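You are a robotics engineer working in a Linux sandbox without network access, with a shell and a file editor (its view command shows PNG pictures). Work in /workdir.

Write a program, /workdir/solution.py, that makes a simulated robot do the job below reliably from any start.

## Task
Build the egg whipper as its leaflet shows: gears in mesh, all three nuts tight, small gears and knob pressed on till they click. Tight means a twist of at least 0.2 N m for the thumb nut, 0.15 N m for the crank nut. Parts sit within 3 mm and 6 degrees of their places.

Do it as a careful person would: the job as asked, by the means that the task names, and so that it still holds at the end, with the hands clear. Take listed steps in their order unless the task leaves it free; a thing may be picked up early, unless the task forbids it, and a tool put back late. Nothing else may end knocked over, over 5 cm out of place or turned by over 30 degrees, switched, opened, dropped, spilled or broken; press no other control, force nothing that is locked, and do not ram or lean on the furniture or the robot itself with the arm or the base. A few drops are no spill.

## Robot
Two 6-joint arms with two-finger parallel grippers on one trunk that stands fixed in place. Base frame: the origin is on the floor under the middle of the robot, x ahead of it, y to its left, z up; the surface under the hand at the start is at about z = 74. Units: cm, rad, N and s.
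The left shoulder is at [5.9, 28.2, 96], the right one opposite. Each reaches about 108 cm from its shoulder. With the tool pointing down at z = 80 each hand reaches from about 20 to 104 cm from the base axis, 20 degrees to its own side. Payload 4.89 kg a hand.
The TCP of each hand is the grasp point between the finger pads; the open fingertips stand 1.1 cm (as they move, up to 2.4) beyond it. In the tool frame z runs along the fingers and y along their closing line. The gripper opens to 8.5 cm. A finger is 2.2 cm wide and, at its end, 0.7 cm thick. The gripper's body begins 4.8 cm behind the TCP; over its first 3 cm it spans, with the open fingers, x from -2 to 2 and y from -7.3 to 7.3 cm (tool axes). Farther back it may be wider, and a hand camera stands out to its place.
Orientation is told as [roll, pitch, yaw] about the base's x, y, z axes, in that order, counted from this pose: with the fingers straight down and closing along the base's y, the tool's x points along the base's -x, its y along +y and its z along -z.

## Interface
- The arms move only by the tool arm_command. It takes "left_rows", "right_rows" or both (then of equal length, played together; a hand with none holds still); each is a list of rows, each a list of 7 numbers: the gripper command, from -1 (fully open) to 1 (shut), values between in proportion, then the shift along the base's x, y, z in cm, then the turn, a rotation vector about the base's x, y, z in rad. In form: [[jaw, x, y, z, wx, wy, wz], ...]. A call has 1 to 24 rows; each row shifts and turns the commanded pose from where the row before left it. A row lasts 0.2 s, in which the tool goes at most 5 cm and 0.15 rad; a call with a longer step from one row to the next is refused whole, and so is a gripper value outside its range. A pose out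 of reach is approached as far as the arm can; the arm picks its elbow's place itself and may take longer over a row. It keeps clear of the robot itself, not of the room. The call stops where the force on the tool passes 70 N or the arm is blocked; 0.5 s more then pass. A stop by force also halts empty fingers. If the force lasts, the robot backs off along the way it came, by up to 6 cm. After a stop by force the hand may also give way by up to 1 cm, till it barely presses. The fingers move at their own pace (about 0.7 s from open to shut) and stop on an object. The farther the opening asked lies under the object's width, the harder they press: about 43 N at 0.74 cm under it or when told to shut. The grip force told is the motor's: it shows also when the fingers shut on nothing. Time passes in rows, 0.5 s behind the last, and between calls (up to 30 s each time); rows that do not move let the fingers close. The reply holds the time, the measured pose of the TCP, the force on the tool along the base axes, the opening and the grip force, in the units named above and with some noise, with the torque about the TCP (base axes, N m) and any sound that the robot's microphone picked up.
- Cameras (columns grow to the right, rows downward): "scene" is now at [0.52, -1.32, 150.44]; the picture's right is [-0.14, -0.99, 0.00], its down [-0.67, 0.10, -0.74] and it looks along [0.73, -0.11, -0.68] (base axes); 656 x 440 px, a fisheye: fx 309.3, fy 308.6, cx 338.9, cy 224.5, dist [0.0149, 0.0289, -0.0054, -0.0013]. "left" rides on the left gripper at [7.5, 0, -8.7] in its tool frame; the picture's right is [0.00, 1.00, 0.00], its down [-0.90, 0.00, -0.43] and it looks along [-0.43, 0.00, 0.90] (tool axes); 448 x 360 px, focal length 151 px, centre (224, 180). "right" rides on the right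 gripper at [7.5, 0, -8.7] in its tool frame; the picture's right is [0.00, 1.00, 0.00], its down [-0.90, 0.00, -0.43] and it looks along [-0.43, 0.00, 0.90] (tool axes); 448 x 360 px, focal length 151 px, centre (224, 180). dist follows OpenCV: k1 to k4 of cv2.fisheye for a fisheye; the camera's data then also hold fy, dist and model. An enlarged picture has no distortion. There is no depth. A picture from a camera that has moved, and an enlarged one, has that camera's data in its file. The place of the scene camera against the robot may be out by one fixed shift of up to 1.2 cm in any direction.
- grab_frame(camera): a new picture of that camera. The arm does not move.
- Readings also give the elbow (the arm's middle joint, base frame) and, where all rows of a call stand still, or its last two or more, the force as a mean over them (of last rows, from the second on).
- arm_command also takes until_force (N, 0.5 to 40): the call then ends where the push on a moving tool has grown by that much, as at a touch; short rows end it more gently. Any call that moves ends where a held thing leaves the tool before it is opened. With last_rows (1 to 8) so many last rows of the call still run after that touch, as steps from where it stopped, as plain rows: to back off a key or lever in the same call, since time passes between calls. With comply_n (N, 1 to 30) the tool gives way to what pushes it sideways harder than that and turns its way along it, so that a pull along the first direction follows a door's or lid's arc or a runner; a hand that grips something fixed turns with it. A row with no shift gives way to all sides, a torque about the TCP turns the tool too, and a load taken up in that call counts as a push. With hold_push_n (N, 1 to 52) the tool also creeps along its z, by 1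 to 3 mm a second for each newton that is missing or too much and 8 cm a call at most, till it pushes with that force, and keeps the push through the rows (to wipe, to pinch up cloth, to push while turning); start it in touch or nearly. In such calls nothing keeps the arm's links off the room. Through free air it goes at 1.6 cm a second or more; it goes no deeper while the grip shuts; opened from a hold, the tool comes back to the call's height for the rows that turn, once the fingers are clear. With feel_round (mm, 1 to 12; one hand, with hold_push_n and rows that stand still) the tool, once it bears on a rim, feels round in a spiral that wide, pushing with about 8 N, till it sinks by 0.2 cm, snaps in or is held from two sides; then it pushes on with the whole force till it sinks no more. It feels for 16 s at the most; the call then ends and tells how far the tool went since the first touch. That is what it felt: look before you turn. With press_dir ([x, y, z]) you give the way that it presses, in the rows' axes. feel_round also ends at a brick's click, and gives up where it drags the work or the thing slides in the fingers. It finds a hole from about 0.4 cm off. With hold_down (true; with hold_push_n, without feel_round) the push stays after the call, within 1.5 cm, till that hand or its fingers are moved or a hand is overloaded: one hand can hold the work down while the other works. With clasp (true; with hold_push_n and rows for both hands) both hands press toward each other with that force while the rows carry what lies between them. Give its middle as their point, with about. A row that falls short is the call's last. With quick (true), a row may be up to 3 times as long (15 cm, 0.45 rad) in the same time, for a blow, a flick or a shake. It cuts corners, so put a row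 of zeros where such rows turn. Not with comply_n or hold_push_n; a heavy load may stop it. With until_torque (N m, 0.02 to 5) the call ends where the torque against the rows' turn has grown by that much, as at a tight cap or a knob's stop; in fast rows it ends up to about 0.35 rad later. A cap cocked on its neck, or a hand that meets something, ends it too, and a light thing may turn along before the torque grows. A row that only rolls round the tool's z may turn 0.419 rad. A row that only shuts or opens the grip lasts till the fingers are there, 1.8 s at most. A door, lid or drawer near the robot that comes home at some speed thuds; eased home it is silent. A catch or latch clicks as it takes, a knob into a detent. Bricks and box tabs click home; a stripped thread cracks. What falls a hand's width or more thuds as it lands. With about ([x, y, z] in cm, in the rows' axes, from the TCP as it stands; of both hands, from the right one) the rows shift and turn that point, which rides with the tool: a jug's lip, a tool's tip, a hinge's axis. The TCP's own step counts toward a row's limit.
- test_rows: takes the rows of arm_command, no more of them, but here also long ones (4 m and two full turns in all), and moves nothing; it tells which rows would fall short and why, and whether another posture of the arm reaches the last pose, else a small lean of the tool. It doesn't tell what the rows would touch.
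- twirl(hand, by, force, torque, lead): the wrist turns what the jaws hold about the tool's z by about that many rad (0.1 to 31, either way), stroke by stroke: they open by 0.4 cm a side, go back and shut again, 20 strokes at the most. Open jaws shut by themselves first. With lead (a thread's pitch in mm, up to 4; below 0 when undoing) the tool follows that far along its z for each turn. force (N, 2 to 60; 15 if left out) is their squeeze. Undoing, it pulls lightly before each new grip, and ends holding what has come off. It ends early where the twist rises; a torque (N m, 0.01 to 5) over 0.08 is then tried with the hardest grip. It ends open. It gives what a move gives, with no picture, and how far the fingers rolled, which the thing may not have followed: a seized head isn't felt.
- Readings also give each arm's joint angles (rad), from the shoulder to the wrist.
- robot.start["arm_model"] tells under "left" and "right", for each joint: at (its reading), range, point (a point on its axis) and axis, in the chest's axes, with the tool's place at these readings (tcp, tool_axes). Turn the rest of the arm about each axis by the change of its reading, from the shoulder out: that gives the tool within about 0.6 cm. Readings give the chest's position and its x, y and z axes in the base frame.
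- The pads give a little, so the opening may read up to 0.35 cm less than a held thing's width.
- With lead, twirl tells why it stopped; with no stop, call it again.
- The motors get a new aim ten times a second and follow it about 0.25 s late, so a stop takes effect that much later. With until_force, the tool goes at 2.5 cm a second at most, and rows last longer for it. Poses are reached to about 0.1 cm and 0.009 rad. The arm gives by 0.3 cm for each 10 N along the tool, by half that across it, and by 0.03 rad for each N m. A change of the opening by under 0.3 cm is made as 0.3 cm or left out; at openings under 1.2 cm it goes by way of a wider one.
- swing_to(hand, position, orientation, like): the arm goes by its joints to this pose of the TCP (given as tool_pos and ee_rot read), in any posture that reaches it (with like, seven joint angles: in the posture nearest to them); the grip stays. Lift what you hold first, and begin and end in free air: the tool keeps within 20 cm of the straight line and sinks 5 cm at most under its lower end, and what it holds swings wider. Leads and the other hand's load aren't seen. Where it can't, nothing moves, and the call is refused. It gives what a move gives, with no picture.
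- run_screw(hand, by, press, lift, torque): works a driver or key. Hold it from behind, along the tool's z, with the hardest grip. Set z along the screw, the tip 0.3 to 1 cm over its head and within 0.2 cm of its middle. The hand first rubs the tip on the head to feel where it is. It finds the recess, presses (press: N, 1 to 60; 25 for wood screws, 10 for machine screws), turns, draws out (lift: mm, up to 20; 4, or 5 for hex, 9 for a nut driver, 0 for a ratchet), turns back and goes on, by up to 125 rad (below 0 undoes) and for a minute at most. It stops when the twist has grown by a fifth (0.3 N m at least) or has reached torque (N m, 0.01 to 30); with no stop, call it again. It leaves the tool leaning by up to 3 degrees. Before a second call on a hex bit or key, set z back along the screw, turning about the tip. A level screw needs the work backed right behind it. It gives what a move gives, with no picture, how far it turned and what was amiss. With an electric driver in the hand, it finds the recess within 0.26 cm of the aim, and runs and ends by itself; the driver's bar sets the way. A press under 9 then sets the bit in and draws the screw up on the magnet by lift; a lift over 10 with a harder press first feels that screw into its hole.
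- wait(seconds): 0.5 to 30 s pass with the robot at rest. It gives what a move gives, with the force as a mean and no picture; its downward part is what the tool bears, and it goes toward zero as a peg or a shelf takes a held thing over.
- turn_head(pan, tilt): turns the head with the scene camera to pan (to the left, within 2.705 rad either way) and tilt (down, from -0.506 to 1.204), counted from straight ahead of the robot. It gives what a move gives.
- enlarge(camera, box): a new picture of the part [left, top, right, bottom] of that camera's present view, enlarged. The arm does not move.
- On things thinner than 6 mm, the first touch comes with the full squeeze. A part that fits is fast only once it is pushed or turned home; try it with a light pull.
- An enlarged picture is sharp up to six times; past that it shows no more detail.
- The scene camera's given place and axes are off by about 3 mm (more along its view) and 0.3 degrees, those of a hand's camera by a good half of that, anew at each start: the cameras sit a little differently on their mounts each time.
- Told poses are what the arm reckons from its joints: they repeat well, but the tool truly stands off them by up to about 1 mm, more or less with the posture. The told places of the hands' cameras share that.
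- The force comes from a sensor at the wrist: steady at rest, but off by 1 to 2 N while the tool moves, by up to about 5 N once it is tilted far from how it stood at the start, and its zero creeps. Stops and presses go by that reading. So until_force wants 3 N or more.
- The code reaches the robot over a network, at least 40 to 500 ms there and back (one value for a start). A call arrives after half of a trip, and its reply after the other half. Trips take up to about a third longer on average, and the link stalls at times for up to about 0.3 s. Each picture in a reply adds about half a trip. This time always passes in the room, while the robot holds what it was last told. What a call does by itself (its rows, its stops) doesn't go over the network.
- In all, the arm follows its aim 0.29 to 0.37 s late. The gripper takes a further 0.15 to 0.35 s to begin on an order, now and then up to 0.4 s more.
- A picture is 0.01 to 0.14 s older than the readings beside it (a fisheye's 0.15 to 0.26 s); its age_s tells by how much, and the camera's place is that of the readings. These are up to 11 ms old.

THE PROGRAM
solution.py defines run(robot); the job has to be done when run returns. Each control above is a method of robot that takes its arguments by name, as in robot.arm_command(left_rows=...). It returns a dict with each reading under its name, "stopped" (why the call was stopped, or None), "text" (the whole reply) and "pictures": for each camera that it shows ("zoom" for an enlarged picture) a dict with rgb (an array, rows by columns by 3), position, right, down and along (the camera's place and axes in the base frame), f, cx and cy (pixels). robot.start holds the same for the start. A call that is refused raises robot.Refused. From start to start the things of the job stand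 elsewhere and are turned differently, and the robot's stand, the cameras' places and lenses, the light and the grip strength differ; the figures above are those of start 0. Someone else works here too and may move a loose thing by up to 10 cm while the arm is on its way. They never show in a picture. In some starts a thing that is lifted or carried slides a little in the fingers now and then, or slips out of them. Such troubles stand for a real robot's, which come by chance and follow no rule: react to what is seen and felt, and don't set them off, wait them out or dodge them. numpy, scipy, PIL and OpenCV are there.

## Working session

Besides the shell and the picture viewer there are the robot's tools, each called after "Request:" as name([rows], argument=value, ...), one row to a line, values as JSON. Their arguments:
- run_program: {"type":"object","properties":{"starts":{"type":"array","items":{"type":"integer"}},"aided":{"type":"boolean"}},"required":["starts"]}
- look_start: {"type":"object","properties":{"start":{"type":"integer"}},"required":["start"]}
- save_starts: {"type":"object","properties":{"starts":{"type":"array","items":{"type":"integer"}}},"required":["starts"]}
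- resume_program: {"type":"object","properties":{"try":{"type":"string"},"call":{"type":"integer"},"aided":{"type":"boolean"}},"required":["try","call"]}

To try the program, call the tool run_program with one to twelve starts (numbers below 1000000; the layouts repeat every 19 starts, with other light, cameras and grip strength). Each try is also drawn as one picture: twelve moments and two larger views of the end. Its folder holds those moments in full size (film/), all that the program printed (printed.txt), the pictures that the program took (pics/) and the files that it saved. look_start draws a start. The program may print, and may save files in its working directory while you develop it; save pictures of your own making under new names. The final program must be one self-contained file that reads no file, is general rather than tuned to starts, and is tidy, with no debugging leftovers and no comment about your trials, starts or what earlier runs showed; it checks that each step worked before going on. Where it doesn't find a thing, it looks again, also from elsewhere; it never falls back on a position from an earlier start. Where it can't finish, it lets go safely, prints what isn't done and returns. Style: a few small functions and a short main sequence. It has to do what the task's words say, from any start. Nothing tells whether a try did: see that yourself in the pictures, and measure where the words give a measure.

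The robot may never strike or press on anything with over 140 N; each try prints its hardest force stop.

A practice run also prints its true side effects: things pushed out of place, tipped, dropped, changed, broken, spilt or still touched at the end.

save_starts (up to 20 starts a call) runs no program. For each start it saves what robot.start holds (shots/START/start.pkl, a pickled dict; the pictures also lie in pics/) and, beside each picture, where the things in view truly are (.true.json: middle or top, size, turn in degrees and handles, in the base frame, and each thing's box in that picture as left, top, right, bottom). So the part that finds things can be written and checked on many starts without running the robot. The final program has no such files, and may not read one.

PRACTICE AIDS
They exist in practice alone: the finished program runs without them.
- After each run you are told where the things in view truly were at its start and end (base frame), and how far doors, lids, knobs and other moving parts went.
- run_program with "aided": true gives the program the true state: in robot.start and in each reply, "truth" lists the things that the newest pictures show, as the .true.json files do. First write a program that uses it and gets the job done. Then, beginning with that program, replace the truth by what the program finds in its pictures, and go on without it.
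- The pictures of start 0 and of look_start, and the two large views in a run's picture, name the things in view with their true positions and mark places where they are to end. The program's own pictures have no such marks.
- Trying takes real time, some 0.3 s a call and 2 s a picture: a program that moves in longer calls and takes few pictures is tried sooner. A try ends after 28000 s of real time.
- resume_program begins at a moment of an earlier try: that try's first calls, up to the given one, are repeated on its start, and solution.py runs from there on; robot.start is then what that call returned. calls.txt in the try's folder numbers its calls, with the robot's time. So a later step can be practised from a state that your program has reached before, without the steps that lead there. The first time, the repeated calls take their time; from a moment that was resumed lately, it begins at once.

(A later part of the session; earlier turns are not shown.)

```bash
cd /workdir && cat src/50_bench.py src/55_finding.py
```

```text
# ---------------------------------------------------------------- the bench and the way over it

TALLEST = 9.5       # of the loose things
TURNING_HAND = [drum(2.9, -1.2, 2.4), drum(4.5, -3.4, -1), drum(7.2, -8, -3.2), drum(9.5, -12, -8),
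                drum(6, -18, -12), drum(18, -31, -18)]


@dataclass(eq=False)
class Thing:
    kind: Kind
    pose: np.ndarray
    mounted: bool = False
    handled: bool = False        # whether a hand left it at this pose

    @property
    def middle(self):
        return moved(self.pose, self.kind.middle[None])[0]

    @property
    def outline(self):
        return moved(self.pose, thinned(self.kind.edges, 16)[:, :3])

    def settle(self):
        """Take it that the thing has come to rest on the table, lying about as it was held."""
        rest = min(self.kind.rests, key=lambda rest: abs(rest[2, 2] - self.pose[2, 2]))
        turn = yaw_of(self.pose @ inv(rest)) if abs(rest[2, 2]) > 0.7 else np.arctan2(self.pose[1, 2], self.pose[0, 2])
        middle, self.pose = self.middle, shift(z=TABLE) @ spin(turn) @ rest
        self.pose = shift(*(middle - self.middle)[:2]) @ self.pose


class Bench:
    """The robot, and what is known to stand on the table."""

    def __init__(self, robot):
        self.robot, self.things, self.area = robot, [], None
        self.arms = [Arm(robot, "left"), Arm(robot, "right")]
        self.head_mount = shift()
        self.dropped = set()     # the names of parts that have been dropped

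    def all(self, kind, mounted=False):
        return [thing for thing in self.things if thing.kind.name == kind.name and thing.mounted == mounted]

    def looks(self, kind):
        """What a loose thing of this kind is to be looked for as."""
        return TUMBLED.get(kind.name, kind) if kind.name in self.dropped else kind

    def other(self, arm):
        return self.arms[arm is self.arms[0]]

    def bodies(self, near, reach, skip=None):
        """The solid bodies within reach of the points, but for the thing to skip and what the hands hold."""
        skipped = [skip] + [arm.load for arm in self.arms]
        return [(thing.kind.blocks, thing.pose) for thing in self.things if thing not in skipped
                and norm(near[..., :2] - thing.pose[:2, 3], axis=-1).min() < reach + thing.kind.radius]

    def hiding(self, thing, skip=None):
        """The bodies that may hide the thing from a hand's camera."""
        held = [(arm.load.kind.blocks, arm.tool @ arm.hold) for arm in self.arms if arm.load not in (None, thing)]
        return self.bodies(thing.pose[:3, 3], thing.kind.radius + 10, skip or thing) + held

    def gaps(self, arm, tools, opening, skip=None, carried=False, floor=0.0):
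        """For each pose of the tool, how far each ball of the arm (and its load) keeps from the room."""
        centres, radii = arm.body(tools, opening)
        if carried and arm.load:
            load = balls(arm.load.kind.blocks)
            centres, radii = np.concatenate([centres, moved(tools @ arm.hold, load[:, :3])], -2), np.r_[radii, load[:, 3]]
        gaps = np.minimum(centres[..., 2] - TABLE - floor, 99 if self.area is None else self.area[1, 0] - centres[..., 0])
        other = self.other(arm)
        for blocks, frame in self.bodies(centres, 8, skip) + ([(TURNING_HAND, other.tool)] if other.load else []):
            gaps = np.minimum(gaps, distance(moved(inv(frame), centres), blocks))
        return gaps - radii

    def clearance(self, arm, tools, floor=0.0):
        return self.gaps(arm, tools, arm.opening, carried=True, floor=floor).min(-1)

    def route(self, arm, goal):
        """The shortest of some plain routes that keeps clear of everything and passes over whatever may lie loose."""
        ends = array([arm.aim, goal])
        inward = unit((arm.shoulder - ends[:, :3, 3]) * [1, 1, 0])
        plans = [ends]
        for height, backs in itertools.product(TABLE + np.arange(13, 44, 3), itertools.product((0, 2.5, 7, 15), repeat=2)):
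            plans.append(np.r_[[ends[0]], pose(array(backs)[:, None] * inward + (height - ends[:, 2:3, 3]).clip(0) * UP) @ ends, [goal]])
        plans.sort(key=lambda plan: norm(np.diff(plan[:, :3, 3], axis=0), axis=1).sum())
        for needed, plan in itertools.product(np.minimum((2.0, 0.6), self.clearance(arm, ends).min() - 0.15), plans):
            if not arm.reaches(plan[1:-1]).all() or self.clearance(arm, plan).min() < needed:
                continue
            legs = [leg for leg in zip(plan, plan[1:]) if norm(leg[1] - leg[0]) > 1e-6] or [ends]
            poses = np.concatenate([arm.between(*leg, step=1.5) for leg in legs])
            away = norm(poses[:, None, :2, 3] - ends[:, :2, 3], axis=2).min(1) > 3.0
            floor = (TALLEST + 0.5 - needed) * away[:, None]
            if arm.reaches(poses[:-1]).all() and self.clearance(arm, poses, floor).min() > needed:
                return np.concatenate([arm.between(*leg) for leg in legs])
        raise NoWay(f"the {arm.side} arm finds no clear way")

    def travel(self, arm, goal):
        if not self.other(arm).load:
            self.park(self.other(arm))
        arm.follow(self.route(arm, goal))

    def park(self, arm):
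        if norm(arm.aim - arm.rest) > 1:
            arm.follow(self.route(arm, arm.rest))

    def go_over(self, arm, tool, points, skip=None):
        """Go to a clear pose near the tool's from which the camera sees the points, as nearly from above as may be."""
        middle = points.mean(0)
        above = (middle - moved(tool, CAMERA[None])[0]) * [1, 1, 0]
        steps = np.arange(-12, 12.1, 2.0)
        tools = pose(grid(steps, steps, [3, 5.5, 8, 10.5, 14, 19]) + above) @ tool
        eyes = moved(tools, CAMERA[None])[:, 0]
        costs = norm(eyes[:, :2] - middle[:2], axis=1) / (eyes[:, 2] - middle[2]).clip(1) + 0.02 * (eyes[:, 2] - middle[2])
        seen = moved(inv(tools @ CAMERA_SEAT), middle[None])[:, 0]
        good = arm.reaches(tools) & (abs(seen[:, :2]) < 0.9 * seen[:, 2:]).all(1)
        good[good] = self.clearance(arm, tools[good], TALLEST - 1) > 1.5 if good.any() else []
        if not good.any():
            raise NoWay(f"the {arm.side} camera cannot get a view")
        tools, eyes, costs = tools[good], eyes[good], costs[good]
        bodies = self.bodies(middle, 12, skip) + [(finger_blocks(arm.opening), tools)]
        if arm.load:
            bodies.append((arm.load.kind.blocks, tools @ arm.hold))
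        self.travel(arm, tools[(costs - 2 * in_sight(eyes, points, bodies).mean(-1)).argmin()])
# ---------------------------------------------------------------- finding things

def overview(bench):
    """The whole table from the head's camera, with both arms out of the way."""
    for arm in bench.arms:
        bench.park(arm)
    bench.robot.turn_head(pan=0, tilt=0.8)
    boxes = [[u - 72, v - 72, u + 72, v + 72] for u in (338, 225, 455) for v in (275, 175)]
    pictures = [bench.robot.enlarge(camera="scene", box=box)["pictures"]["zoom"] for box in boxes]
    return View(mosaic(pictures), mount=bench.head_mount)


def survey(view, area):
    """Everything that this view shows on the table."""
    things = []
    for kind in SEARCH_ORDER:
        margin = {RACK: [[0, 0], [0, -12]], EGG_TRAY: [[0, -12], [0, 0]]}.get(kind, 0)
        for frame in likely(view, kind, area + margin)[:1]:
            things.append(Thing(kind, frame))
            view.cover(kind.blocks[kind is RACK:], frame)
    return things


def likely(view, kind, area, count=6):
    return [frame for score, frame in candidates(view, kind, area, count) if score > LEAST_SCORE.get(kind, 0.3)]


def square(centre, half):
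    return centre[:2] + array([[-half], [half]])


def table_views(bench):
    """Views that cover the table, each with the area that it is good for: the head's first, then the hands'."""
    yield overview(bench), bench.area
    for place in grid((86, 62, 38), (14, -12, 40, -38), [TABLE]):
        arm = bench.arms[int(place[1] < 0)]
        with suppress(NoWay):
            bench.go_over(arm, arm.unrolled(pose(place + 26 * UP) @ DOWN), place[None])
            yield arm.look(place, 20), square(place, 19).clip(*bench.area)


def sightings(bench, kind):
    """Things that may be of this kind: those that are known, then those that a new search turns up."""
    yield from bench.all(kind)
    for view, area in table_views(bench):
        for thing in bench.things:
            if thing.mounted or thing.kind.grip:
                view.cover(thing.kind.blocks, thing.pose)
        for frame in likely(view, bench.looks(kind), area)[:2]:
            bench.things.append(Thing(bench.looks(kind), frame))
            yield bench.things[-1]


def find(bench, kind, examine):
    """The first thing of this kind that stands up to a close look, and what that look gave."""
    for thing in sightings(bench, kind):
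        result = examine(thing)
        if result:
            return thing, result
        bench.things.remove(thing)
    raise Trouble(f"the {kind.name} cannot be found")


def calibrate(bench, arm, base):
    """Learn how the hand's camera truly sits, from views of the base at several turns of the wrist."""
    middle, views = base.pose[:3, 3] + 5 * UP, []
    for yaw in (-2.2, -0.7, 0.8, 2.3):
        bench.travel(arm, arm.unrolled(shift(*middle[:2], TABLE + 24) @ DOWN) @ spin(yaw))
        views.append(arm.look(middle, 13))
    found = likely(views[0], BASE, square(middle, 4))
    if not found:
        return False
    frame, _ = refine(views, BASE, found[0], (0.5, 0.5, 0.2, 0.003, 0.003, 0.05), [])

    def mount(x):
        return pose(CAMERA + x[6:9], x[9:]) @ pose(-CAMERA)

    def where(x, view):
        return view.tool @ inv(view.tool @ mount(x)) @ nudged(frame, x[:6])

    edges = [visible(view, BASE.edges, frame, [(BASE.blocks, frame)]) for view in views]
    frame[2, 3] = TABLE
    spread = array([0.5, 0.5, 0.01, 0.002, 0.002, 0.05, 0.3, 0.3, 0.3, 0.006, 0.006, 0.006])
    x = fit(views, edges, where, np.zeros(12), spread, window=0.4)
    if min(borne_out(view, rows, where(x, view)) for view, rows in zip(views, edges)) < 0.6:
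        return False
    arm.mount, base.pose = mount(x), nudged(frame, x[:6])
    return True


def take_stock(bench):
    """Find the parts, and set all three cameras right by the base."""
    def examine(base):
        seen = base.pose
        return all(calibrate(bench, arm, base) for arm in bench.arms) and list((base.pose - seen)[:2, 3])

    view = overview(bench)
    bench.area = table_extent(view)
    bench.things = survey(view, bench.area)
    base, error = find(bench, BASE, examine)
    base.mounted = True
    if norm(error) < 2.5:
        bench.head_mount = shift(*error)
        for thing in bench.things:
            thing.pose = thing.pose if thing is base else bench.head_mount @ thing.pose


def resting_spread(kind):
    return array([0.2, 0.2, 0.1 + 8 * kind.lean, 0.004 + kind.lean, 0.004 + kind.lean, 0.08])


def guesses(bench, arm, thing, reach):
    """How a loose thing may lie within reach of where it is expected: as it was left, or in any of its rests."""
    kind = bench.looks(thing.kind)
    wide = arm.look(thing.middle, kind.span + reach + 1)
    for twin in bench.all(kind) + bench.all(kind, mounted=True):
        if twin is not thing:
            wide.cover(kind.blocks, twin.pose)
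    found = [[(score - 0.01 * norm((frame - thing.pose)[:2, 3]), frame)
              for score, frame in candidates(wide, kind, square(thing.middle, reach + 1), 3, [rest])] for rest in kind.rests]
    found = [max(some, key=lambda one: one[0]) for some in found if some]
    frames = [frame for score, frame in found if score >= max(score for score, _ in found) - 0.3]
    return [Thing(kind, frame) for frame in frames] + [Thing(kind, thing.pose, handled=True)] * (thing.handled and reach < 5)


def measure_loose(bench, view, guess, skip):
    """Fits to the view as (how much they explain, support, pose); what lies on its side may point either way."""
    kind, frames, spread = guess.kind, [guess.pose], resting_spread(guess.kind)
    if abs(guess.pose[2, 2]) < 0.7:
        frames += [] if guess.handled else [pose(guess.middle) @ spin(pi) @ pose(-guess.middle) @ guess.pose]
        spread = spread * [3, 3, 1, 1, 1, 3]
    for frame in frames:
        frame, support = refine([view], kind, frame, spread, bench.hiding(guess, skip))
        edges = visible(view, kind.edges, frame, [(kind.blocks, frame)])
        shown = view.outline(placed(frame, edges))[2].sum()
        yield shown * (2 * support - 1 + edge_score(view, edges, frame[None], 0.05)[0] + 0.1 * guess.handled), support, frame


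def inspect(bench, arm, thing, tool):
    """Look down on a loose thing and measure it. Returns the view, or None if the thing is not about there."""
    bench.go_over(arm, tool, thing.outline, thing)
    below, fits = thing.middle, []
    for reach in (3.0, 12.0):
        for guess in guesses(bench, arm, thing, reach):
            if norm(guess.middle - below) > 4:
                below = guess.middle
                bench.go_over(arm, pose(below - thing.middle) @ tool, guess.outline, thing)
            view = arm.look(guess.middle, guess.kind.span + 0.7)
            fits += [(merit, frame, view) for merit, support, frame in measure_loose(bench, view, guess, thing) if support > 0.6]
        if fits:
            _, thing.pose, view = max(fits, key=lambda one: one[0])
            thing.kind = UPRIGHT[thing.kind.name] if thing.pose[2, 2] > 0.7 else bench.looks(thing.kind)
            return view


def bare_places(bench, radius):
    """Places on the table with room for a thing of this radius, the roomiest first."""
    view = overview(bench)
    xs, ys = np.arange(30, 90, 0.5), np.arange(-50, 50, 0.5)
    places = grid(xs, ys, [TABLE])
    bare = sample(view.likeness("bare"), view.project(places)) > 0.2
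    for blocks, frame in bench.bodies(places, 0):
        bare &= distance(moved(inv(frame), places + 0.5 * UP), [one[:5] + [-99, 99] for one in blocks]) > 0.5
    room = 0.5 * cv2.distanceTransform(np.pad(bare.reshape(len(xs), -1), 1).astype("u1"), cv2.DIST_L2, 5)[1:-1, 1:-1].ravel()
    rated = [(rate, pose(place)) for rate, place in zip(room[room > radius + 1], places[room > radius + 1])]
    return [frame for _, frame in distinct(rated, 16, 6.0)] if rated else []
```

```bash
cd /workdir && cat src/60_hands.py src/70_steps.py
```

```text
# ---------------------------------------------------------------- picking up and putting down

ANY_TURN = spin(np.arange(24) * pi / 12)
SLIDES = [(0.5, 0.1, 0.7, 0.01, 0.03, 0.03), (0.3, 0.4, 0.4, 0.15, 0.05, 0.01), (0.6, 0.3, 0.8, 0.05, 0.25, 0.1)]


def grasps(kind, frame):
    """The poses of the tool that would grip a thing that lies at this pose, one list for each slant."""
    grip = kind.grip
    point = moved(frame, array([grip.point]))[0]
    below = min(grip.below, point[2] - TABLE - 0.15)
    if frame[2, 2] < -0.7:
        frames = pose(point) @ spin(np.arctan2(frame[1, 0], frame[0, 0]) + array(grip.yaws))
    elif frame[2, 2] < 0.7:
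        frames = pose(point) @ spin(np.arctan2(frame[1, 2], frame[0, 2]) + array(ACROSS))
    elif kind.period > pi:
        frames = frame @ pose(grip.point) @ spin(grip.yaws)
    else:
        frames = frame @ spin(grip.yaws) @ pose(grip.point, (grip.lean, 0, 0))
    for pitch, most in itertools.product(grip.pitches, grip.asides):
        sine = np.sin(pitch)
        aside = most * np.clip(3.1 * sine, -1, 1)
        depth = (below - 1.1 * abs(sine) + aside * sine) / np.cos(pitch)
        if depth > 0:
            yield frames @ pose(turn=(0, pitch, 0)) @ DOWN @ shift(aside, 0, depth - fingertip(grip.width))


def awkwardness(bench, arm, tools, opening, skip=None):
    """How tight each pose of the tool is for the arm; infinite where it cannot be taken."""
    able = arm.reaches(tools) & arm.reaches(shift(z=6) @ tools) & (tools[:, 2, 2] < -0.45)
    costs, tools = np.full(len(tools), np.inf), tools[able]
    if able.any():
        gaps = bench.gaps(arm, tools, opening, skip)
        tight = np.where(gaps.min(-1) > -0.1, np.log1p(np.exp(-gaps / 0.8).sum(-1)), np.inf)
        costs[able] = tight + 0.03 * arm.roll(tools) ** 2 + 2.5 * abs(1 + tools[:, 2, 2]) ** 0.5
    return costs


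def plan_grasp(bench, thing, seats, arms, upright=False, as_if=None):
    """The cost, arm and grasp that suit best both where the thing lies (or is taken to) and where it goes."""
    kind, frame, plans = (as_if or thing).kind, (as_if or thing).pose, []
    for arm, tools in itertools.product(arms, grasps(kind, frame)):
        costs = awkwardness(bench, arm, tools, kind.grip.width + 1.3, thing) + 0.04 * abs(tools[:, 1, 3] - arm.shoulder[1])
        costs += 0.1 * norm((tools - arm.aim)[:, :3, :3], axis=(1, 2))
        for i in np.argsort(costs)[:2]:
            there = seats @ inv(frame) @ tools[i]
            if np.isfinite(costs[i]) and not (upright and there[0, 2, 2] > -0.998):
                plans.append((costs[i] + awkwardness(bench, arm, there, kind.grip.width + 0.8, thing).min(), arm, tools[i]))
    return min((plan for plan in plans if np.isfinite(plan[0])), key=lambda plan: plan[0], default=None)


def best_seat(bench, arm, seats):
    """Of the seats, the one that the arm can best bring its load to."""
    tools = seats @ inv(arm.hold)
    costs = awkwardness(bench, arm, tools, arm.opening + 0.8) + 0.2 * norm((tools - arm.aim)[:, :3, :3], axis=(1, 2))
    if not np.isfinite(costs.min()):
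        raise Trouble(f"the {arm.load.kind.name} cannot be brought there as it is held")
    return seats[costs.argmin()]


def feel_down(arm, depth, beyond=0.0, force=5.0, step=0.3):
    """Go down by the depth and beyond, until something is touched; returns whether the depth was reached.

    A touch that comes early may be a mere jump of the force reading, so it has to come twice.
    """
    goal = arm.aim[2, 3] - depth
    for _ in range(2):
        if not arm.lift(goal - beyond - arm.aim[2, 3], step, until_force=force)["stopped"] or arm.tool[2, 3] < goal + 0.25:
            return True
    return False


def check_hold(arm, spread=(0.02, 0.02, 0.02, 0.005, 0.01, 0.005)):
    """Measure how the load sits in the fingers; it may have slid, rocked or swung."""
    thing, kind = arm.load, arm.load.kind
    if not arm.holds():
        raise Trouble(f"the {kind.name} is not in the fingers")
    thing.pose = arm.tool @ arm.hold
    view = arm.look(thing.middle, kind.span + 1.0)
    before = arm.tool @ arm.hold
    frame, support = refine([view], kind, before, spread, [], np.maximum(spread, (0.15, 0.1, 0.15, 0, 0, 0)), arm.tool)
    for slide in SLIDES:
        if support < 0.8:
            slid = refine([view], kind, before, slide, [], axes=arm.tool)
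            frame, support = slid if slid[1] > support + 0.14 else (frame, support)
    if support < 0.45:
        raise Trouble(f"the {kind.name} has shifted in the fingers")
    thing.pose, arm.hold = frame, inv(arm.tool) @ frame


def pick(bench, arm, thing, tool, views):
    """Take the thing up with the tool at this pose, after one more view of it from just above."""
    kind, grip = thing.kind, thing.kind.grip
    rise = kind.height - grip.point[2] if thing.pose[2, 2] > 0.7 else grip.width / 2
    hold, above = inv(tool) @ thing.pose, min(rise, 2.0) + grip.below + 0.8
    arm.jaw = 1 - 2 * min(grip.width + 1.4, WIDE_OPEN) / WIDE_OPEN
    bench.travel(arm, shift(z=above + 1) @ tool)
    views = [*views, arm.look(thing.middle, kind.span + 0.7)]
    frame, support = refine(views, kind, thing.pose, resting_spread(kind) / len(views), bench.hiding(thing))
    if support < 0.45:
        raise Trouble(f"the {kind.name} has moved")
    thing.pose = frame
    arm.move(shift(z=above) @ frame @ inv(hold))
    if not feel_down(arm, above, step=0.4):
        arm.lift(above)
        raise Trouble(f"the fingers met something beside the {kind.name}")
    arm.open_to(0)
    arm.load, arm.hold, arm.source = thing, inv(arm.tool) @ thing.pose, thing.pose
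    check_hold(arm, (0.04, 0.15, 0.06, 0.015, 0.01, 0.03))
    arm.lift(3.0, 0.7)


def let_go(arm):
    """Open the fingers and draw them off."""
    thing = arm.load
    thing.pose, thing.handled = arm.tool @ arm.hold, True
    arm.open_to(thing.kind.grip.width + 1.0)
    arm.load = None
    arm.lift(3.0)
    return thing


def set_down(bench, arm, places):
    """Stand or lay the load on the table at one of these poses."""
    check_hold(arm)
    place = best_seat(bench, arm, places)
    bench.travel(arm, shift(z=2.0) @ place @ inv(arm.hold))
    check_hold(arm)
    arm.move(shift(z=1.5) @ place @ inv(arm.hold))
    feel_down(arm, 1.5, 1.5, step=0.2)
    let_go(arm).settle()


def look_over(bench, thing, seats, upright):
    """Inspect the thing with the arm that is likely to take it; returns that arm and its view, or None."""
    plan = plan_grasp(bench, thing, seats, bench.arms, upright) or plan_grasp(bench, thing, thing.pose[None], bench.arms)
    nearest = sorted(bench.arms, key=lambda arm: norm(thing.middle - arm.shoulder))
    plain = [(arm, arm.unrolled(pose(thing.middle, (0, -0.3, 0)) @ DOWN)) for arm in nearest]
    for arm, tool in ([plan[1:]] if plan else []) + plain:
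        arm.jaw = 1 - 2 * min(thing.kind.grip.width + 1.4, WIDE_OPEN) / WIDE_OPEN
        with suppress(NoWay):
            view = inspect(bench, arm, thing, tool)
            return view and (arm, view)


def handier_places(bench, thing, seats, upright):
    """Poses on the table to which the thing can be brought, and from which it gets on better.

    What lies upside down goes on its side next, and what lies on its side is stood up. Where that
    cannot be done from here, the thing is first moved as it lies.
    """
    def passable(goals, kind=thing.kind, frame=thing.pose, upright=False):
        return plan_grasp(bench, thing, goals, bench.arms, upright, Thing(kind, frame))

    turns, stands = ANY_TURN[::2], thing.pose[2, 2] > 0.7
    as_it_lies = turns if stands else turns @ pose(-thing.middle * [1, 1, 0] - TABLE * UP) @ thing.pose
    places = bare_places(bench, max(thing.kind.radius, 0 if stands else thing.kind.height / 2) + 2.0)
    places.sort(key=lambda place: norm(place[:2, 3] - (thing.middle + seats[0, :3, 3])[:2] / 2))
    places = (place for place in places if passable(place @ as_it_lies) and passable(seats, UPRIGHT[thing.kind.name], place, upright))
    places = array(list(itertools.islice(places, 4))).reshape(-1, 1, 4, 4)
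    if thing.pose[2, 2] < -0.7:
        turns = (turns[:, None] @ next(rest for rest in thing.kind.rests if abs(rest[2, 2]) < 0.7) @ turns).reshape(-1, 4, 4)
    if stands or not len(places) or passable((places @ turns).reshape(-1, 4, 4)):
        return (places @ turns).reshape(-1, 4, 4)
    return array([frame for place in places for frame in place @ as_it_lies if passable(place @ turns, frame=frame)])


def fetch(bench, kind, seats, upright):
    """Get a thing of this kind into a hand that can take it to one of the seats; returns that arm."""
    def plan_for(goals, upright=False):
        return plan_grasp(bench, thing, goals, [viewer], upright) or plan_grasp(bench, thing, goals, bench.arms, upright)

    for _ in range(6):
        thing, (viewer, view) = find(bench, kind, lambda thing: look_over(bench, thing, seats, upright))
        direct = thing.kind is kind and plan_for(seats, upright)
        places = [] if direct else handier_places(bench, thing, seats, upright)
        plan = direct or len(places) and plan_for(places)
        if not plan:
            break
        _, arm, tool = plan
        pick(bench, arm, thing, tool, [view] if arm is viewer else [])
        if direct:
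            return arm
        set_down(bench, arm, places)
    raise Trouble(f"the {kind.name} cannot be gripped where it lies")


def free_hands(bench):
    """After trouble: note where anything has fallen, and put down what is still held."""
    for arm in sorted(bench.arms, key=lambda arm: bool(arm.load)):
        arm.read(bench.robot.wait(seconds=0.5))
        arm.aim, thing = arm.tool, arm.load
        if thing and not arm.holds():
            let_go(arm).settle()
            thing.handled = False
            bench.dropped.add(thing.kind.name)
        elif thing and norm(arm.tool @ arm.hold - arm.source) < 1.0:
            let_go(arm)
        elif thing:
            places = array(bare_places(bench, thing.kind.radius + 2.0)).reshape(-1, 1, 4, 4)
            stands = (arm.tool @ arm.hold)[2, 2] > 0.7 and len(places)
            set_down(bench, arm, (places @ ANY_TURN[::3]).reshape(-1, 4, 4) if stands else arm.source[None])
# ---------------------------------------------------------------- mounting a part

def remeasure(bench, view, part, spread, above=-1.0):
    """Measure a mounted part anew; a plate takes the whole assembly along. Returns whether it showed well."""
    frame, support = refine([view], part.kind, part.pose, spread, bench.hiding(part), above=above)
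    if support > 0.5:
        shift_part(bench, part, frame)
    return support > 0.5


def shift_part(bench, part, frame):
    change = frame @ inv(part.pose)
    for thing in bench.things:
        if thing is part or thing.mounted and part.kind in PLATES:
            thing.pose = change @ thing.pose


def measure_assembly(bench, arm):
    """Measure where the whipper stands, by its topmost plate; returns whether it was about where it had been."""
    plate = next(thing for kind in PLATES for thing in bench.all(kind, mounted=True))
    kind, spread = plate.kind, (0.5, 0.5, 0.03, 0.002, 0.002, 0.06)
    if remeasure(bench, arm.look(plate.middle, kind.span), plate, spread):
        return True
    view = arm.look(plate.middle, kind.span + 12)
    for _, frame in candidates(view, kind, square(plate.pose[:3, 3], 12), 1, [shift(z=plate.pose[2, 3] - TABLE)]):
        shift_part(bench, plate, shift(*frame[:2, 3], plate.pose[2, 3]) @ spin(yaw_of(frame)))
    return False


def sight(bench, arm, step, host):
    """Measure the assembly and then the host, from above the place where the load is to go."""
    for _ in range(3):
        seat = best_seat(bench, arm, step.seats(host))
        bench.go_over(arm, shift(z=step.entry) @ seat @ inv(arm.hold), moved(host.pose, step.marks))
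        if measure_assembly(bench, arm):
            break
    else:
        raise Trouble("the whipper is not where it was")
    if host.kind is CRANK:
        turn_to_fit(arm.look(host.pose[:3, 3], CRANK.radius + 0.5), host, CRANK.edges, 0.3)
    points = moved(host.pose, step.marks)
    view = arm.look(points.mean(0), norm(points - points.mean(0), axis=1).max() + 1.2)
    spread = (0.25, 0.25, 0.03, 0.002, 0.002, 0.03 if host.kind is CRANK else 0.002)
    if not remeasure(bench, view, host, spread, step.marks[:, 2].min() - 2.5) and host.kind not in PLATES:
        raise Trouble(f"the {host.kind.name} does not show well")
    if step.kind is CRANK:
        turn_to_fit(view, host, SQUARE_END, 0.04)


def turn_to_fit(view, thing, edges, blur):
    """Turn a thing about its own axis to where the edges fit the view best."""
    poses = thing.pose @ spin(np.arange(720) * pi / 360)
    thing.pose = poses[edge_score(view, edges, poses, blur).argmax()]


def meshed(bench, arm, seat):
    """The seat, turned so that a gear in the hand meets the gaps of its neighbour."""
    mates = bench.all(SMALL_GEAR, mounted=True)
    if arm.load.kind not in (SMALL_GEAR, LARGE_GEAR) or not mates:
        return seat
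    mate, tooth = min(mates, key=lambda gear: norm((gear.pose - seat)[:2, 3])), arm.load.kind.period
    remeasure(bench, arm.look(mate.middle, 3), mate, (0.1, 0.1, 0.03, 0.002, 0.002, 0.27))
    bearing = np.arctan2(*(seat - mate.pose)[1::-1, 3])
    wanted = bearing + pi + tooth * (0.5 - (yaw_of(mate.pose) - bearing) / mate.kind.period)
    return seat @ spin(wrap(wanted - yaw_of(seat), tooth))


def line_up(arm, goal):
    """Bring the load to the goal by what the camera sees of it, in the smallest steps that the arm can make."""
    for attempt in range(5):
        check_hold(arm)
        turn = turn_of(goal @ inv(arm.load.pose))
        turn = 0.009 * np.round(turn / 0.009) * (abs(turn) > 0.005 + 0.002 * attempt)
        target = nudged(arm.aim, np.r_[0, 0, 0, turn])
        way = (goal - target @ arm.hold)[:3, 3]
        way = 0.1 * np.round(way / 0.1) * (abs(way) > array([0.055, 0.055, 0.2]) + 0.005 * attempt)
        if not (way.any() or turn.any()):
            return
        arm.move(pose(way) @ target, 1.0)


def lower_into(arm, seat, step):
    """Lower the load into its seat, feeling round where it catches; returns whether it got there."""
    def height():
        return (arm.tool @ arm.hold - seat)[2, 3] - step.proud

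    feel_down(arm, height(), 0.6, 6.0)
    for _ in range(2):
        if height() > 0.3 and arm.holds():
            arm.follow([arm.aim] * 2, hold_push_n=8, feel_round=3, press_dir=[0, 0, -1])
    if not arm.holds():
        raise Trouble(f"the {step.kind.name} has left the fingers")
    if -0.5 < height() < 0.3:
        return True
    arm.lift(step.entry + 1 - step.proud - height(), 0.5)
    return False


def insert(bench, arm, step, host):
    """Put the load into its seat on the host, and keep hold of it; returns the seat."""
    for _ in range(3):
        sight(bench, arm, step, host)
        seat = meshed(bench, arm, best_seat(bench, arm, step.seats(host)))
        above = shift(z=step.entry + 1) @ seat
        check_hold(arm)
        bench.travel(arm, above @ inv(arm.hold))
        line_up(arm, above)
        arm.sounds.clear()
        if lower_into(arm, seat, step):
            return seat
    raise Trouble(f"the {step.kind.name} does not go in")


def press(bench, arm):
    """Push the load on until it clicks."""
    for force in (30, 38):
        if "snap" not in arm.sounds:
            arm.lift(-1.8, 0.15, until_force=force)
    if "snap" not in arm.sounds:
        raise Trouble(f"the {arm.load.kind.name} does not click")


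def screw(arm, twist):
    """Run the nut in the fingers down its thread, and tighten it to the twist."""
    for _ in range(6):
        reply = arm.twirl(31, torque=twist, lead=THREAD_PITCH)
        if reply["stopped"] and "twist" in reply["stopped"]:
            return
        if reply["stopped"]:
            break
    raise Trouble(f"the {arm.load.kind.name} does not get tight")


def tighten_thumb_nut(bench, arm):
    screw(arm, 0.28)


def tighten_crank_nut(bench, arm):
    """The other hand stands in the crank's way while the nut is tightened; then the crank is turned as in the leaflet."""
    crank, other = bench.all(CRANK, mounted=True)[0], bench.other(arm)
    stop = pose((4.6, 0, 0.5), (0, pi / 3, 0)) @ spin(array(ACROSS)) @ DOWN @ shift(z=-fingertip(0))
    tools = (crank.pose @ ANY_TURN[2:-1, None] @ stop).reshape(-1, 4, 4)
    costs = awkwardness(bench, other, tools, 0) + awkwardness(bench, other, tools @ shift(z=-9), 0)
    costs += 0.1 * abs(tools[:, 1, 3] - 24 * tools[:, 1, 2] - other.shoulder[1])
    if not np.isfinite(costs.min()):
        raise Trouble("the other hand cannot reach the crank")
    tool, other.jaw = tools[costs.argmin()], 1.0
    bench.travel(other, tool @ shift(z=-9))
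    other.move(tool, 1.5)
    screw(arm, 0.22)
    other.move(tool @ shift(z=-9), 1.5)
    bench.park(other)
    wanted = yaw_of(bench.all(BASE, mounted=True)[0].pose) + CRANK_BEARING
    arm.twirl((np.arctan2(*-tool[1::-1, 2]) + 0.35 - wanted - 0.1) % (2 * pi) + 0.1)
    crank.pose = crank.pose @ spin(wanted - yaw_of(crank.pose))


def confirm(bench, arm, thing, seat, droop):
    """See that the part, let go of, sits where it should; in doubt, look again from above."""
    seat = seat @ spin(wrap(yaw_of(thing.pose) - yaw_of(seat)))
    spread = (0.2, 0.2, 0.3, 0.03, 0.03 + droop / 4, 0.03 + droop / 4)
    for in_doubt in (False, True):
        if in_doubt:
            bench.go_over(arm, arm.aim, thing.outline, thing)
        view = arm.look(thing.middle, thing.kind.span + 1)
        frame, support = refine([view], thing.kind, seat @ pose(turn=(0, droop, 0)), spread, bench.hiding(thing), axes=seat)
        if support > 0.55 and norm((frame - seat)[:3, 3]) < 0.45:
            thing.pose, thing.mounted = shift(*frame[:2, 3], seat[2, 3]) @ spin(yaw_of(frame)), True
            return
    raise Trouble(f"the {thing.kind.name} does not sit in its place")


# ---------------------------------------------------------------- the leaflet's steps

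@dataclass
class Step:
    kind: Kind
    host: Kind                   # what it goes on
    place: tuple                 # where it ends, in the host's frame
    entry: float                 # how far above that place it first meets the host
    marks: np.ndarray            # the points of the host that it has to find its way over or into
    proud: float = 0.0           # how far above its place it comes to rest by itself
    finish: object = None        # what takes it the rest of the way
    which: int = 0               # which of the hosts
    droop: float = 0.0           # how far it sags about its y until it is screwed down

    def seats(self, host):
        turns = {DECK: ANY_TURN[:1], BRIDGE: ANY_TURN[:1], CRANK: ANY_TURN[::6]}.get(self.kind, ANY_TURN)
        return host.pose @ shift(*self.place) @ turns


def rim(radius, z, *places):
    return np.vstack([ring(radius, z, *at, count=8)[:, :3] for at in places or [(0, 0)]])


THREAD_PITCH = 1.25              # mm
CRANK_BEARING = 3.4              # on the base: over its foot, and away from the funnel
STEPS = [
    Step(BOWL, BASE, (0, 0, 1.6), 12.8, rim(6, 2.3)),
    Step(DECK, BASE, (0, 0, 9.2), 5.2, rim(0.35, 14.4, *POSTS)),
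    *(Step(BEATER, DECK, (*at, -5.95), 6.5, rim(1.54, 0.5, at)) for at in BEATER_HOLES),
    *(Step(SMALL_GEAR, BEATER, (0, 0, 7.3), 1.2, rim(1.3, 7.4), 0.1, press, which) for which in (0, 1)),
    Step(LARGE_GEAR, DECK, (*SHAFT, 0.5), 2.4, np.r_[rim(0.4, 2.1, SHAFT), rim(0.8, 0.5, FUNNEL_HOLE)]),
    *(Step(SLEEVE, BASE, (*at, 9.7), 4.7, rim(0.35, 14.4, at)) for at in POSTS),
    Step(BRIDGE, BASE, (0, 0, 12.4), 6.4, rim(0.35, 14.4, *POSTS)),
    *(Step(THUMB_NUT, BASE, (*at, 13.2), 1.2, rim(0.35, 14.4, at), 0.77, tighten_thumb_nut) for at in POSTS),
    Step(CRANK, LARGE_GEAR, (0, 0, 7.04), 2.05, rim(0.6, 8.0), droop=0.2),
    Step(CRANK_NUT, LARGE_GEAR, (0, 0, 8.04), 1.05, rim(0.3, 9.1), 0.6, tighten_crank_nut),
    Step(KNOB, CRANK, (*CRANK_PIN, 1.0), 1.45, rim(0.9, 2.45, CRANK_PIN), 0.1, press),
    Step(FUNNEL, BRIDGE, (*FUNNEL_HOLE, -3.5), 4.3, rim(0.85, 0.8, FUNNEL_HOLE)),
    Step(STRAINER, FUNNEL, (0, 0, 5.8), 0.9, rim(2.6, 6.7))]


def mount(bench, step):
    host = bench.all(step.host, mounted=True)[step.which]
    arm = fetch(bench, step.kind, step.seats(host), upright=bool(step.finish))
    seat = insert(bench, arm, step, host)
    if step.finish:
        step.finish(bench, arm)
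    confirm(bench, arm, let_go(arm), seat, step.droop)


def persist(bench, action, *details):
    """Do the action; after trouble, free the hands and try again."""
    for tries_left in reversed(range(4)):
        try:
            return action(bench, *details)
        except (Trouble, bench.robot.Refused) as trouble:
            print(f"Trouble: {trouble}.")
            free_hands(bench)
            if not tries_left:
                raise


def run(robot):
    bench, to_do = Bench(robot), list(STEPS)
    try:
        take_stock(bench)
        while to_do:
            persist(bench, mount, to_do[0])
            to_do.pop(0)
        print("The egg whipper is built.")
    except (Trouble, robot.Refused) as trouble:
        print(f"Stopped: {trouble}. Not mounted: {', '.join(step.kind.name for step in to_do)}.")
    for arm in bench.arms:
        bench.park(arm)
```

```bash
cd /workdir && cat tools/drop2.py && for s in 11 14; do echo == $s; grep -E "DROP|INSPECT|RECOVERED|FAILED|!!|TRUE" runs/022_start$s/log.txt | cut -c1-190 | head -70; done
```

```text
def _truth(b, kind, near):
    T = [t for t in b.robot.truth if t['name'] == _TRUE.get(kind.name, kind.name)]
    T.sort(key=lambda t: norm(array(t['centre'][:2]) - near[:2]))
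    return [(t['centre'], t.get('tilt')) for t in T[:1]]
_inspect = inspect
def inspect(b, arm, thing, tool):
    v = _inspect(b, arm, thing, tool)
    log('  INSPECT', thing.kind.name, v is not None, thing.pose[:3, 3], 'tilt %.0f' % np.degrees(np.arccos(thing.pose[2, 2].clip(-1, 1))), 'TRUE', _truth(b, thing.kind, thing.middle)); return v
def _drop(b, kind, n, dice):
    seats = _base(b).pose @ shift(0, 0, 16) @ ANY_TURN; upright = kind in (SMALL_GEAR, THUMB_NUT, CRANK_NUT, KNOB)
    arm = persist(b, fetch, kind, seats, upright); thing = arm.load
    spots = array(bare_places(b, 3)[:8]); spots = spots[(abs(spots[:, 1, 3]) < 36) & (spots[:, 0, 3] > 38)][:3]
    tilt = dice.choice([.8, 1.0]) if kind not in (DECK, BRIDGE) else 0.1
    goals = (spots[:, None] @ shift(z=9) @ ANY_TURN[::2] @ pose(turn=(0, tilt, 0)))[:, :, None] @ ANY_TURN[::2]
    seat = best_seat(b, arm, goals.reshape(-1, 4, 4)); b.travel(arm, seat @ inv(arm.hold))
    arm.open_to(kind.grip.width + 1.0); log('DROP', n, kind.name, 'at', seat[:3, 3]); free_hands(b)
    hide = [t for t in b.all(kind) if t is not thing]
    for t in hide: t.mounted = True
    try:
        arm = persist(b, fetch, kind, seats, upright); check_hold(arm)
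        log('RECOVERED', n, kind.name, _truth(b, kind, arm.load.middle), 'call', b.robot.n); free_hands(b)
    finally:
        for t in hide: t.mounted = False
def run(robot):
    b = Bench(_Robot(robot)); take_stock(b); dice = np.random.default_rng(int(abs(b.things[0].pose[0, 3]) * 1000))
    for n, kind in enumerate(_DROPS):
        try: _drop(b, kind, n, dice)
        except (Trouble, robot.Refused) as e:
            log('FAILED', kind.name, e)
            try: free_hands(b)
            except Exception as e: log('FREE', e)
        except Exception: log(_tb.format_exc())
    log('END cpu %.0f real %.0f' % (_tm.process_time(), _tm.time() - _T0))
_DROPS = [SLEEVE, THUMB_NUT, CRANK_NUT, FUNNEL, BEATER, SMALL_GEAR, STRAINER, THUMB_NUT, CRANK_NUT, SMALL_GEAR]
== 11
  INSPECT sleeve True [33.492  0.53  74.045] tilt 0 TRUE [([33.4, 0.5, 75.3], 0)]
!! Trouble: the sleeve has moved.
  INSPECT sleeve True [33.501  0.51  74.043] tilt 0 TRUE [([33.4, 0.5, 75.3], 0)]
!! Trouble: the sleeve has moved.
  INSPECT sleeve True [33.503  0.511 74.045] tilt 0 TRUE [([33.4, 0.5, 75.3], 0)]
!! Trouble: the sleeve has moved.
  INSPECT sleeve True [33.521  0.51  74.041] tilt 0 TRUE [([33.4, 0.5, 75.3], 0)]
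!! Trouble: the sleeve has moved.
FAILED sleeve the sleeve has moved
  INSPECT thumb nut True [77.32  29.918 74.011] tilt 0 TRUE [([77.2, 29.9, 74.8], 0)]
DROP 1 thumb nut at [ 39. -33.  83.]
  INSPECT thumb nut True [ 45.701 -34.879  75.542] tilt 180 TRUE [([45.6, -34.9, 74.7], 180)]
  INSPECT thumb nut True [ 37.659 -37.664  75.363] tilt 90 TRUE [([37.2, -38.1, 75.4], 90)]
!! Trouble: the thumb nut is not in the fingers.
  INSPECT thumb nut True [ 37.681 -37.725  75.374] tilt 90 TRUE [([37.2, -38.1, 75.4], 90)]
!! Trouble: the thumb nut is not in the fingers.
  INSPECT thumb nut True [ 37.714 -37.698  75.366] tilt 90 TRUE [([37.2, -38.1, 75.4], 90)]
!! Trouble: the thumb nut is not in the fingers.
  INSPECT thumb nut True [ 37.691 -37.684  75.36 ] tilt 90 TRUE [([37.2, -38.1, 75.4], 90)]
!! Trouble: the thumb nut is not in the fingers.
FAILED thumb nut the thumb nut is not in the fingers
!! Trouble: the crank nut cannot be found.
!! Trouble: the crank nut cannot be found.
!! Trouble: the crank nut cannot be found.
!! Trouble: the crank nut cannot be found.
FAILED crank nut the crank nut cannot be found
  INSPECT funnel True [ 73.813 -38.837  76.766] tilt 0 TRUE [([74.0, -38.8, 80.1], 0)]
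DROP 3 funnel at [76.  -0.5 83. ]
  INSPECT funnel True [ 75.041 -22.814  74.453] tilt 69 TRUE [([75.3, -19.6, 75.7], 69)]
!! Trouble: the right arm finds no clear way.
FAILED funnel the right arm finds no clear way
  INSPECT beater True [ 41.741 -20.741  73.967] tilt 0 TRUE [([41.7, -20.9, 78.2], 0)]
!! Trouble: the beater is not in the fingers.
FAILED beater the right arm finds no clear way
!! Trouble: the right arm finds no clear way.
FAILED strainer the right arm finds no clear way
!! Trouble: the right arm finds no clear way.
FAILED crank nut the right arm finds no clear way
  INSPECT small gear False [ 60.74  -40.782  74.   ] tilt 0 TRUE [([60.5, -40.7, 74.8], 0)]
!! Trouble: the right arm finds no clear way.
FAILED small gear the right arm finds no clear way
== 14
  INSPECT sleeve True [46.419  0.148 73.992] tilt 0 TRUE [([46.4, 0.1, 75.3], 0)]
DROP 0 sleeve at [41. 30. 83.]
  INSPECT sleeve True [40.606 29.327 74.904] tilt 90 TRUE [([39.5, 28.6, 74.9], 90)]
  INSPECT sleeve True [39.872 15.518 73.981] tilt 0 TRUE [([39.9, 15.5, 75.3], 0)]
RECOVERED 0 sleeve [([39.9, 15.4, 78.3], 0)] call 91
  INSPECT thumb nut True [70.94  43.391 74.01 ] tilt 0 TRUE [([71.0, 43.4, 74.8], 0)]
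DROP 1 thumb nut at [41.   3.5 83. ]
  INSPECT thumb nut True [35.51   1.248 75.521] tilt 180 TRUE [([35.6, 1.2, 74.7], 180)]
  INSPECT thumb nut True [ 37.424 -13.358  75.356] tilt 90 TRUE [([36.7, -13.3, 75.4], 90)]
  INSPECT thumb nut True [40.945  3.507 74.024] tilt 0 TRUE [([41.0, 3.5, 74.8], 0)]
RECOVERED 1 thumb nut [([41.0, 3.5, 77.8], 0)] call 207
  INSPECT crank nut True [95.217 25.829 73.991] tilt 0 TRUE []
DROP 2 crank nut at [39.5  9.5 83. ]
  INSPECT crank nut True [30.256  8.428 75.567] tilt 180 TRUE []
!! Trouble: the crank nut has moved.
  INSPECT crank nut True [30.246  8.445 75.567] tilt 180 TRUE []
  INSPECT crank nut True [39.843 12.335 75.231] tilt 90 TRUE []
!! Trouble: the crank nut has moved.
  INSPECT crank nut True [39.86  12.318 75.253] tilt 90 TRUE []
!! Trouble: the crank nut has moved.
  INSPECT crank nut True [39.854 12.356 75.266] tilt 90 TRUE []
!! Trouble: the crank nut has moved.
FAILED crank nut the crank nut has moved
  INSPECT funnel True [ 77.562 -34.386  76.783] tilt 0 TRUE [([77.5, -34.3, 80.1], 0)]
DROP 3 funnel at [ 39.  -33.5  83. ]
  INSPECT funnel True [ 37.218 -40.212  80.713] tilt 180 TRUE [([37.2, -40.1, 77.3], 180)]
!! Trouble: the funnel cannot be gripped where it lies.
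  INSPECT funnel True [ 37.215 -40.235  80.723] tilt 180 TRUE [([37.2, -40.1, 77.3], 180)]
!! Trouble: the funnel cannot be gripped where it lies.
  INSPECT funnel True [ 37.227 -40.203  80.71 ] tilt 180 TRUE [([37.2, -40.1, 77.3], 180)]
!! Trouble: the funnel cannot be gripped where it lies.
  INSPECT funnel True [ 37.225 -40.228  80.727] tilt 180 TRUE [([37.2, -40.1, 77.3], 180)]
!! Trouble: the funnel cannot be gripped where it lies.
FAILED funnel the funnel cannot be gripped where it lies
  INSPECT beater True [ 85.343 -25.018  73.932] tilt 0 TRUE [([85.3, -24.9, 78.2], 0)]
DROP 4 beater at [ 47.  -32.5  83. ]
  INSPECT beater True [ 45.559 -30.011  73.94 ] tilt 0 TRUE [([45.5, -29.9, 78.2], 0)]
RECOVERED 4 beater [([45.5, -30.0, 81.3], 1)] call 480
  INSPECT small gear True [ 41.966 -20.993  74.043] tilt 0 TRUE [([41.9, -20.9, 74.8], 0)]
DROP 5 small gear at [39.5  1.  83. ]
  INSPECT small gear True [38.164  0.63  74.069] tilt 0 TRUE [([38.2, 0.6, 74.8], 0)]
RECOVERED 5 small gear [([38.2, 0.7, 77.8], 0)] call 534
  INSPECT strainer True [ 86.913 -37.795  73.974] tilt 0 TRUE [([86.9, -37.7, 74.9], 0)]
DROP 6 strainer at [39.5  1.  83. ]
  INSPECT strainer True [44.191  0.476 75.878] tilt 180 TRUE [([44.2, 0.5, 74.9], 180)]
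  INSPECT strainer True [39.289  1.701 74.01 ] tilt 0 TRUE [([39.4, 1.7, 74.9], 0)]
RECOVERED 6 strainer [([39.4, 1.7, 77.9], 0)] call 630
  INSPECT thumb nut True [47.044 28.523 74.014] tilt 0 TRUE [([47.1, 28.5, 74.8], 0)]
DROP 7 thumb nut at [40.  34.5 83. ]
  INSPECT thumb nut True [33.855 34.56  75.515] tilt 180 TRUE [([33.8, 34.7, 74.7], 180)]
!! Trouble: the thumb nut is not in the fingers.
  INSPECT thumb nut True [33.828 34.694 75.517] tilt 180 TRUE [([33.8, 34.7, 74.7], 180)]
  INSPECT thumb nut True [62.254 19.831 75.368] tilt 90 TRUE [([63.0, 19.8, 75.4], 90)]
  INSPECT thumb nut True [36.642  3.878 74.008] tilt 0 TRUE [([36.7, 3.9, 74.8], 0)]
RECOVERED 7 thumb nut [([36.7, 3.8, 77.7], 1)] call 772
  INSPECT crank nut True [39.855 12.333 75.281] tilt 90 TRUE []
!! Trouble: the crank nut has moved.
  INSPECT crank nut True [39.87  12.321 75.286] tilt 90 TRUE []
  INSPECT crank nut True [38.202 -1.93  73.997] tilt 0 TRUE []
DROP 8 crank nut at [39.   9.5 83. ]
  INSPECT crank nut True [36.385 10.236 74.003] tilt 0 TRUE []
RECOVERED 8 crank nut [] call 873
  INSPECT small gear True [38.501 22.491 74.048] tilt 0 TRUE [([38.6, 22.5, 74.8], 0)]
DROP 9 small gear at [40.5 18.5 83. ]
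  INSPECT small gear True [41.385 17.522 74.033] tilt 0 TRUE [([41.4, 17.5, 74.8], 0)]
RECOVERED 9 small gear [([41.4, 17.5, 77.7], 0)] call 928
```

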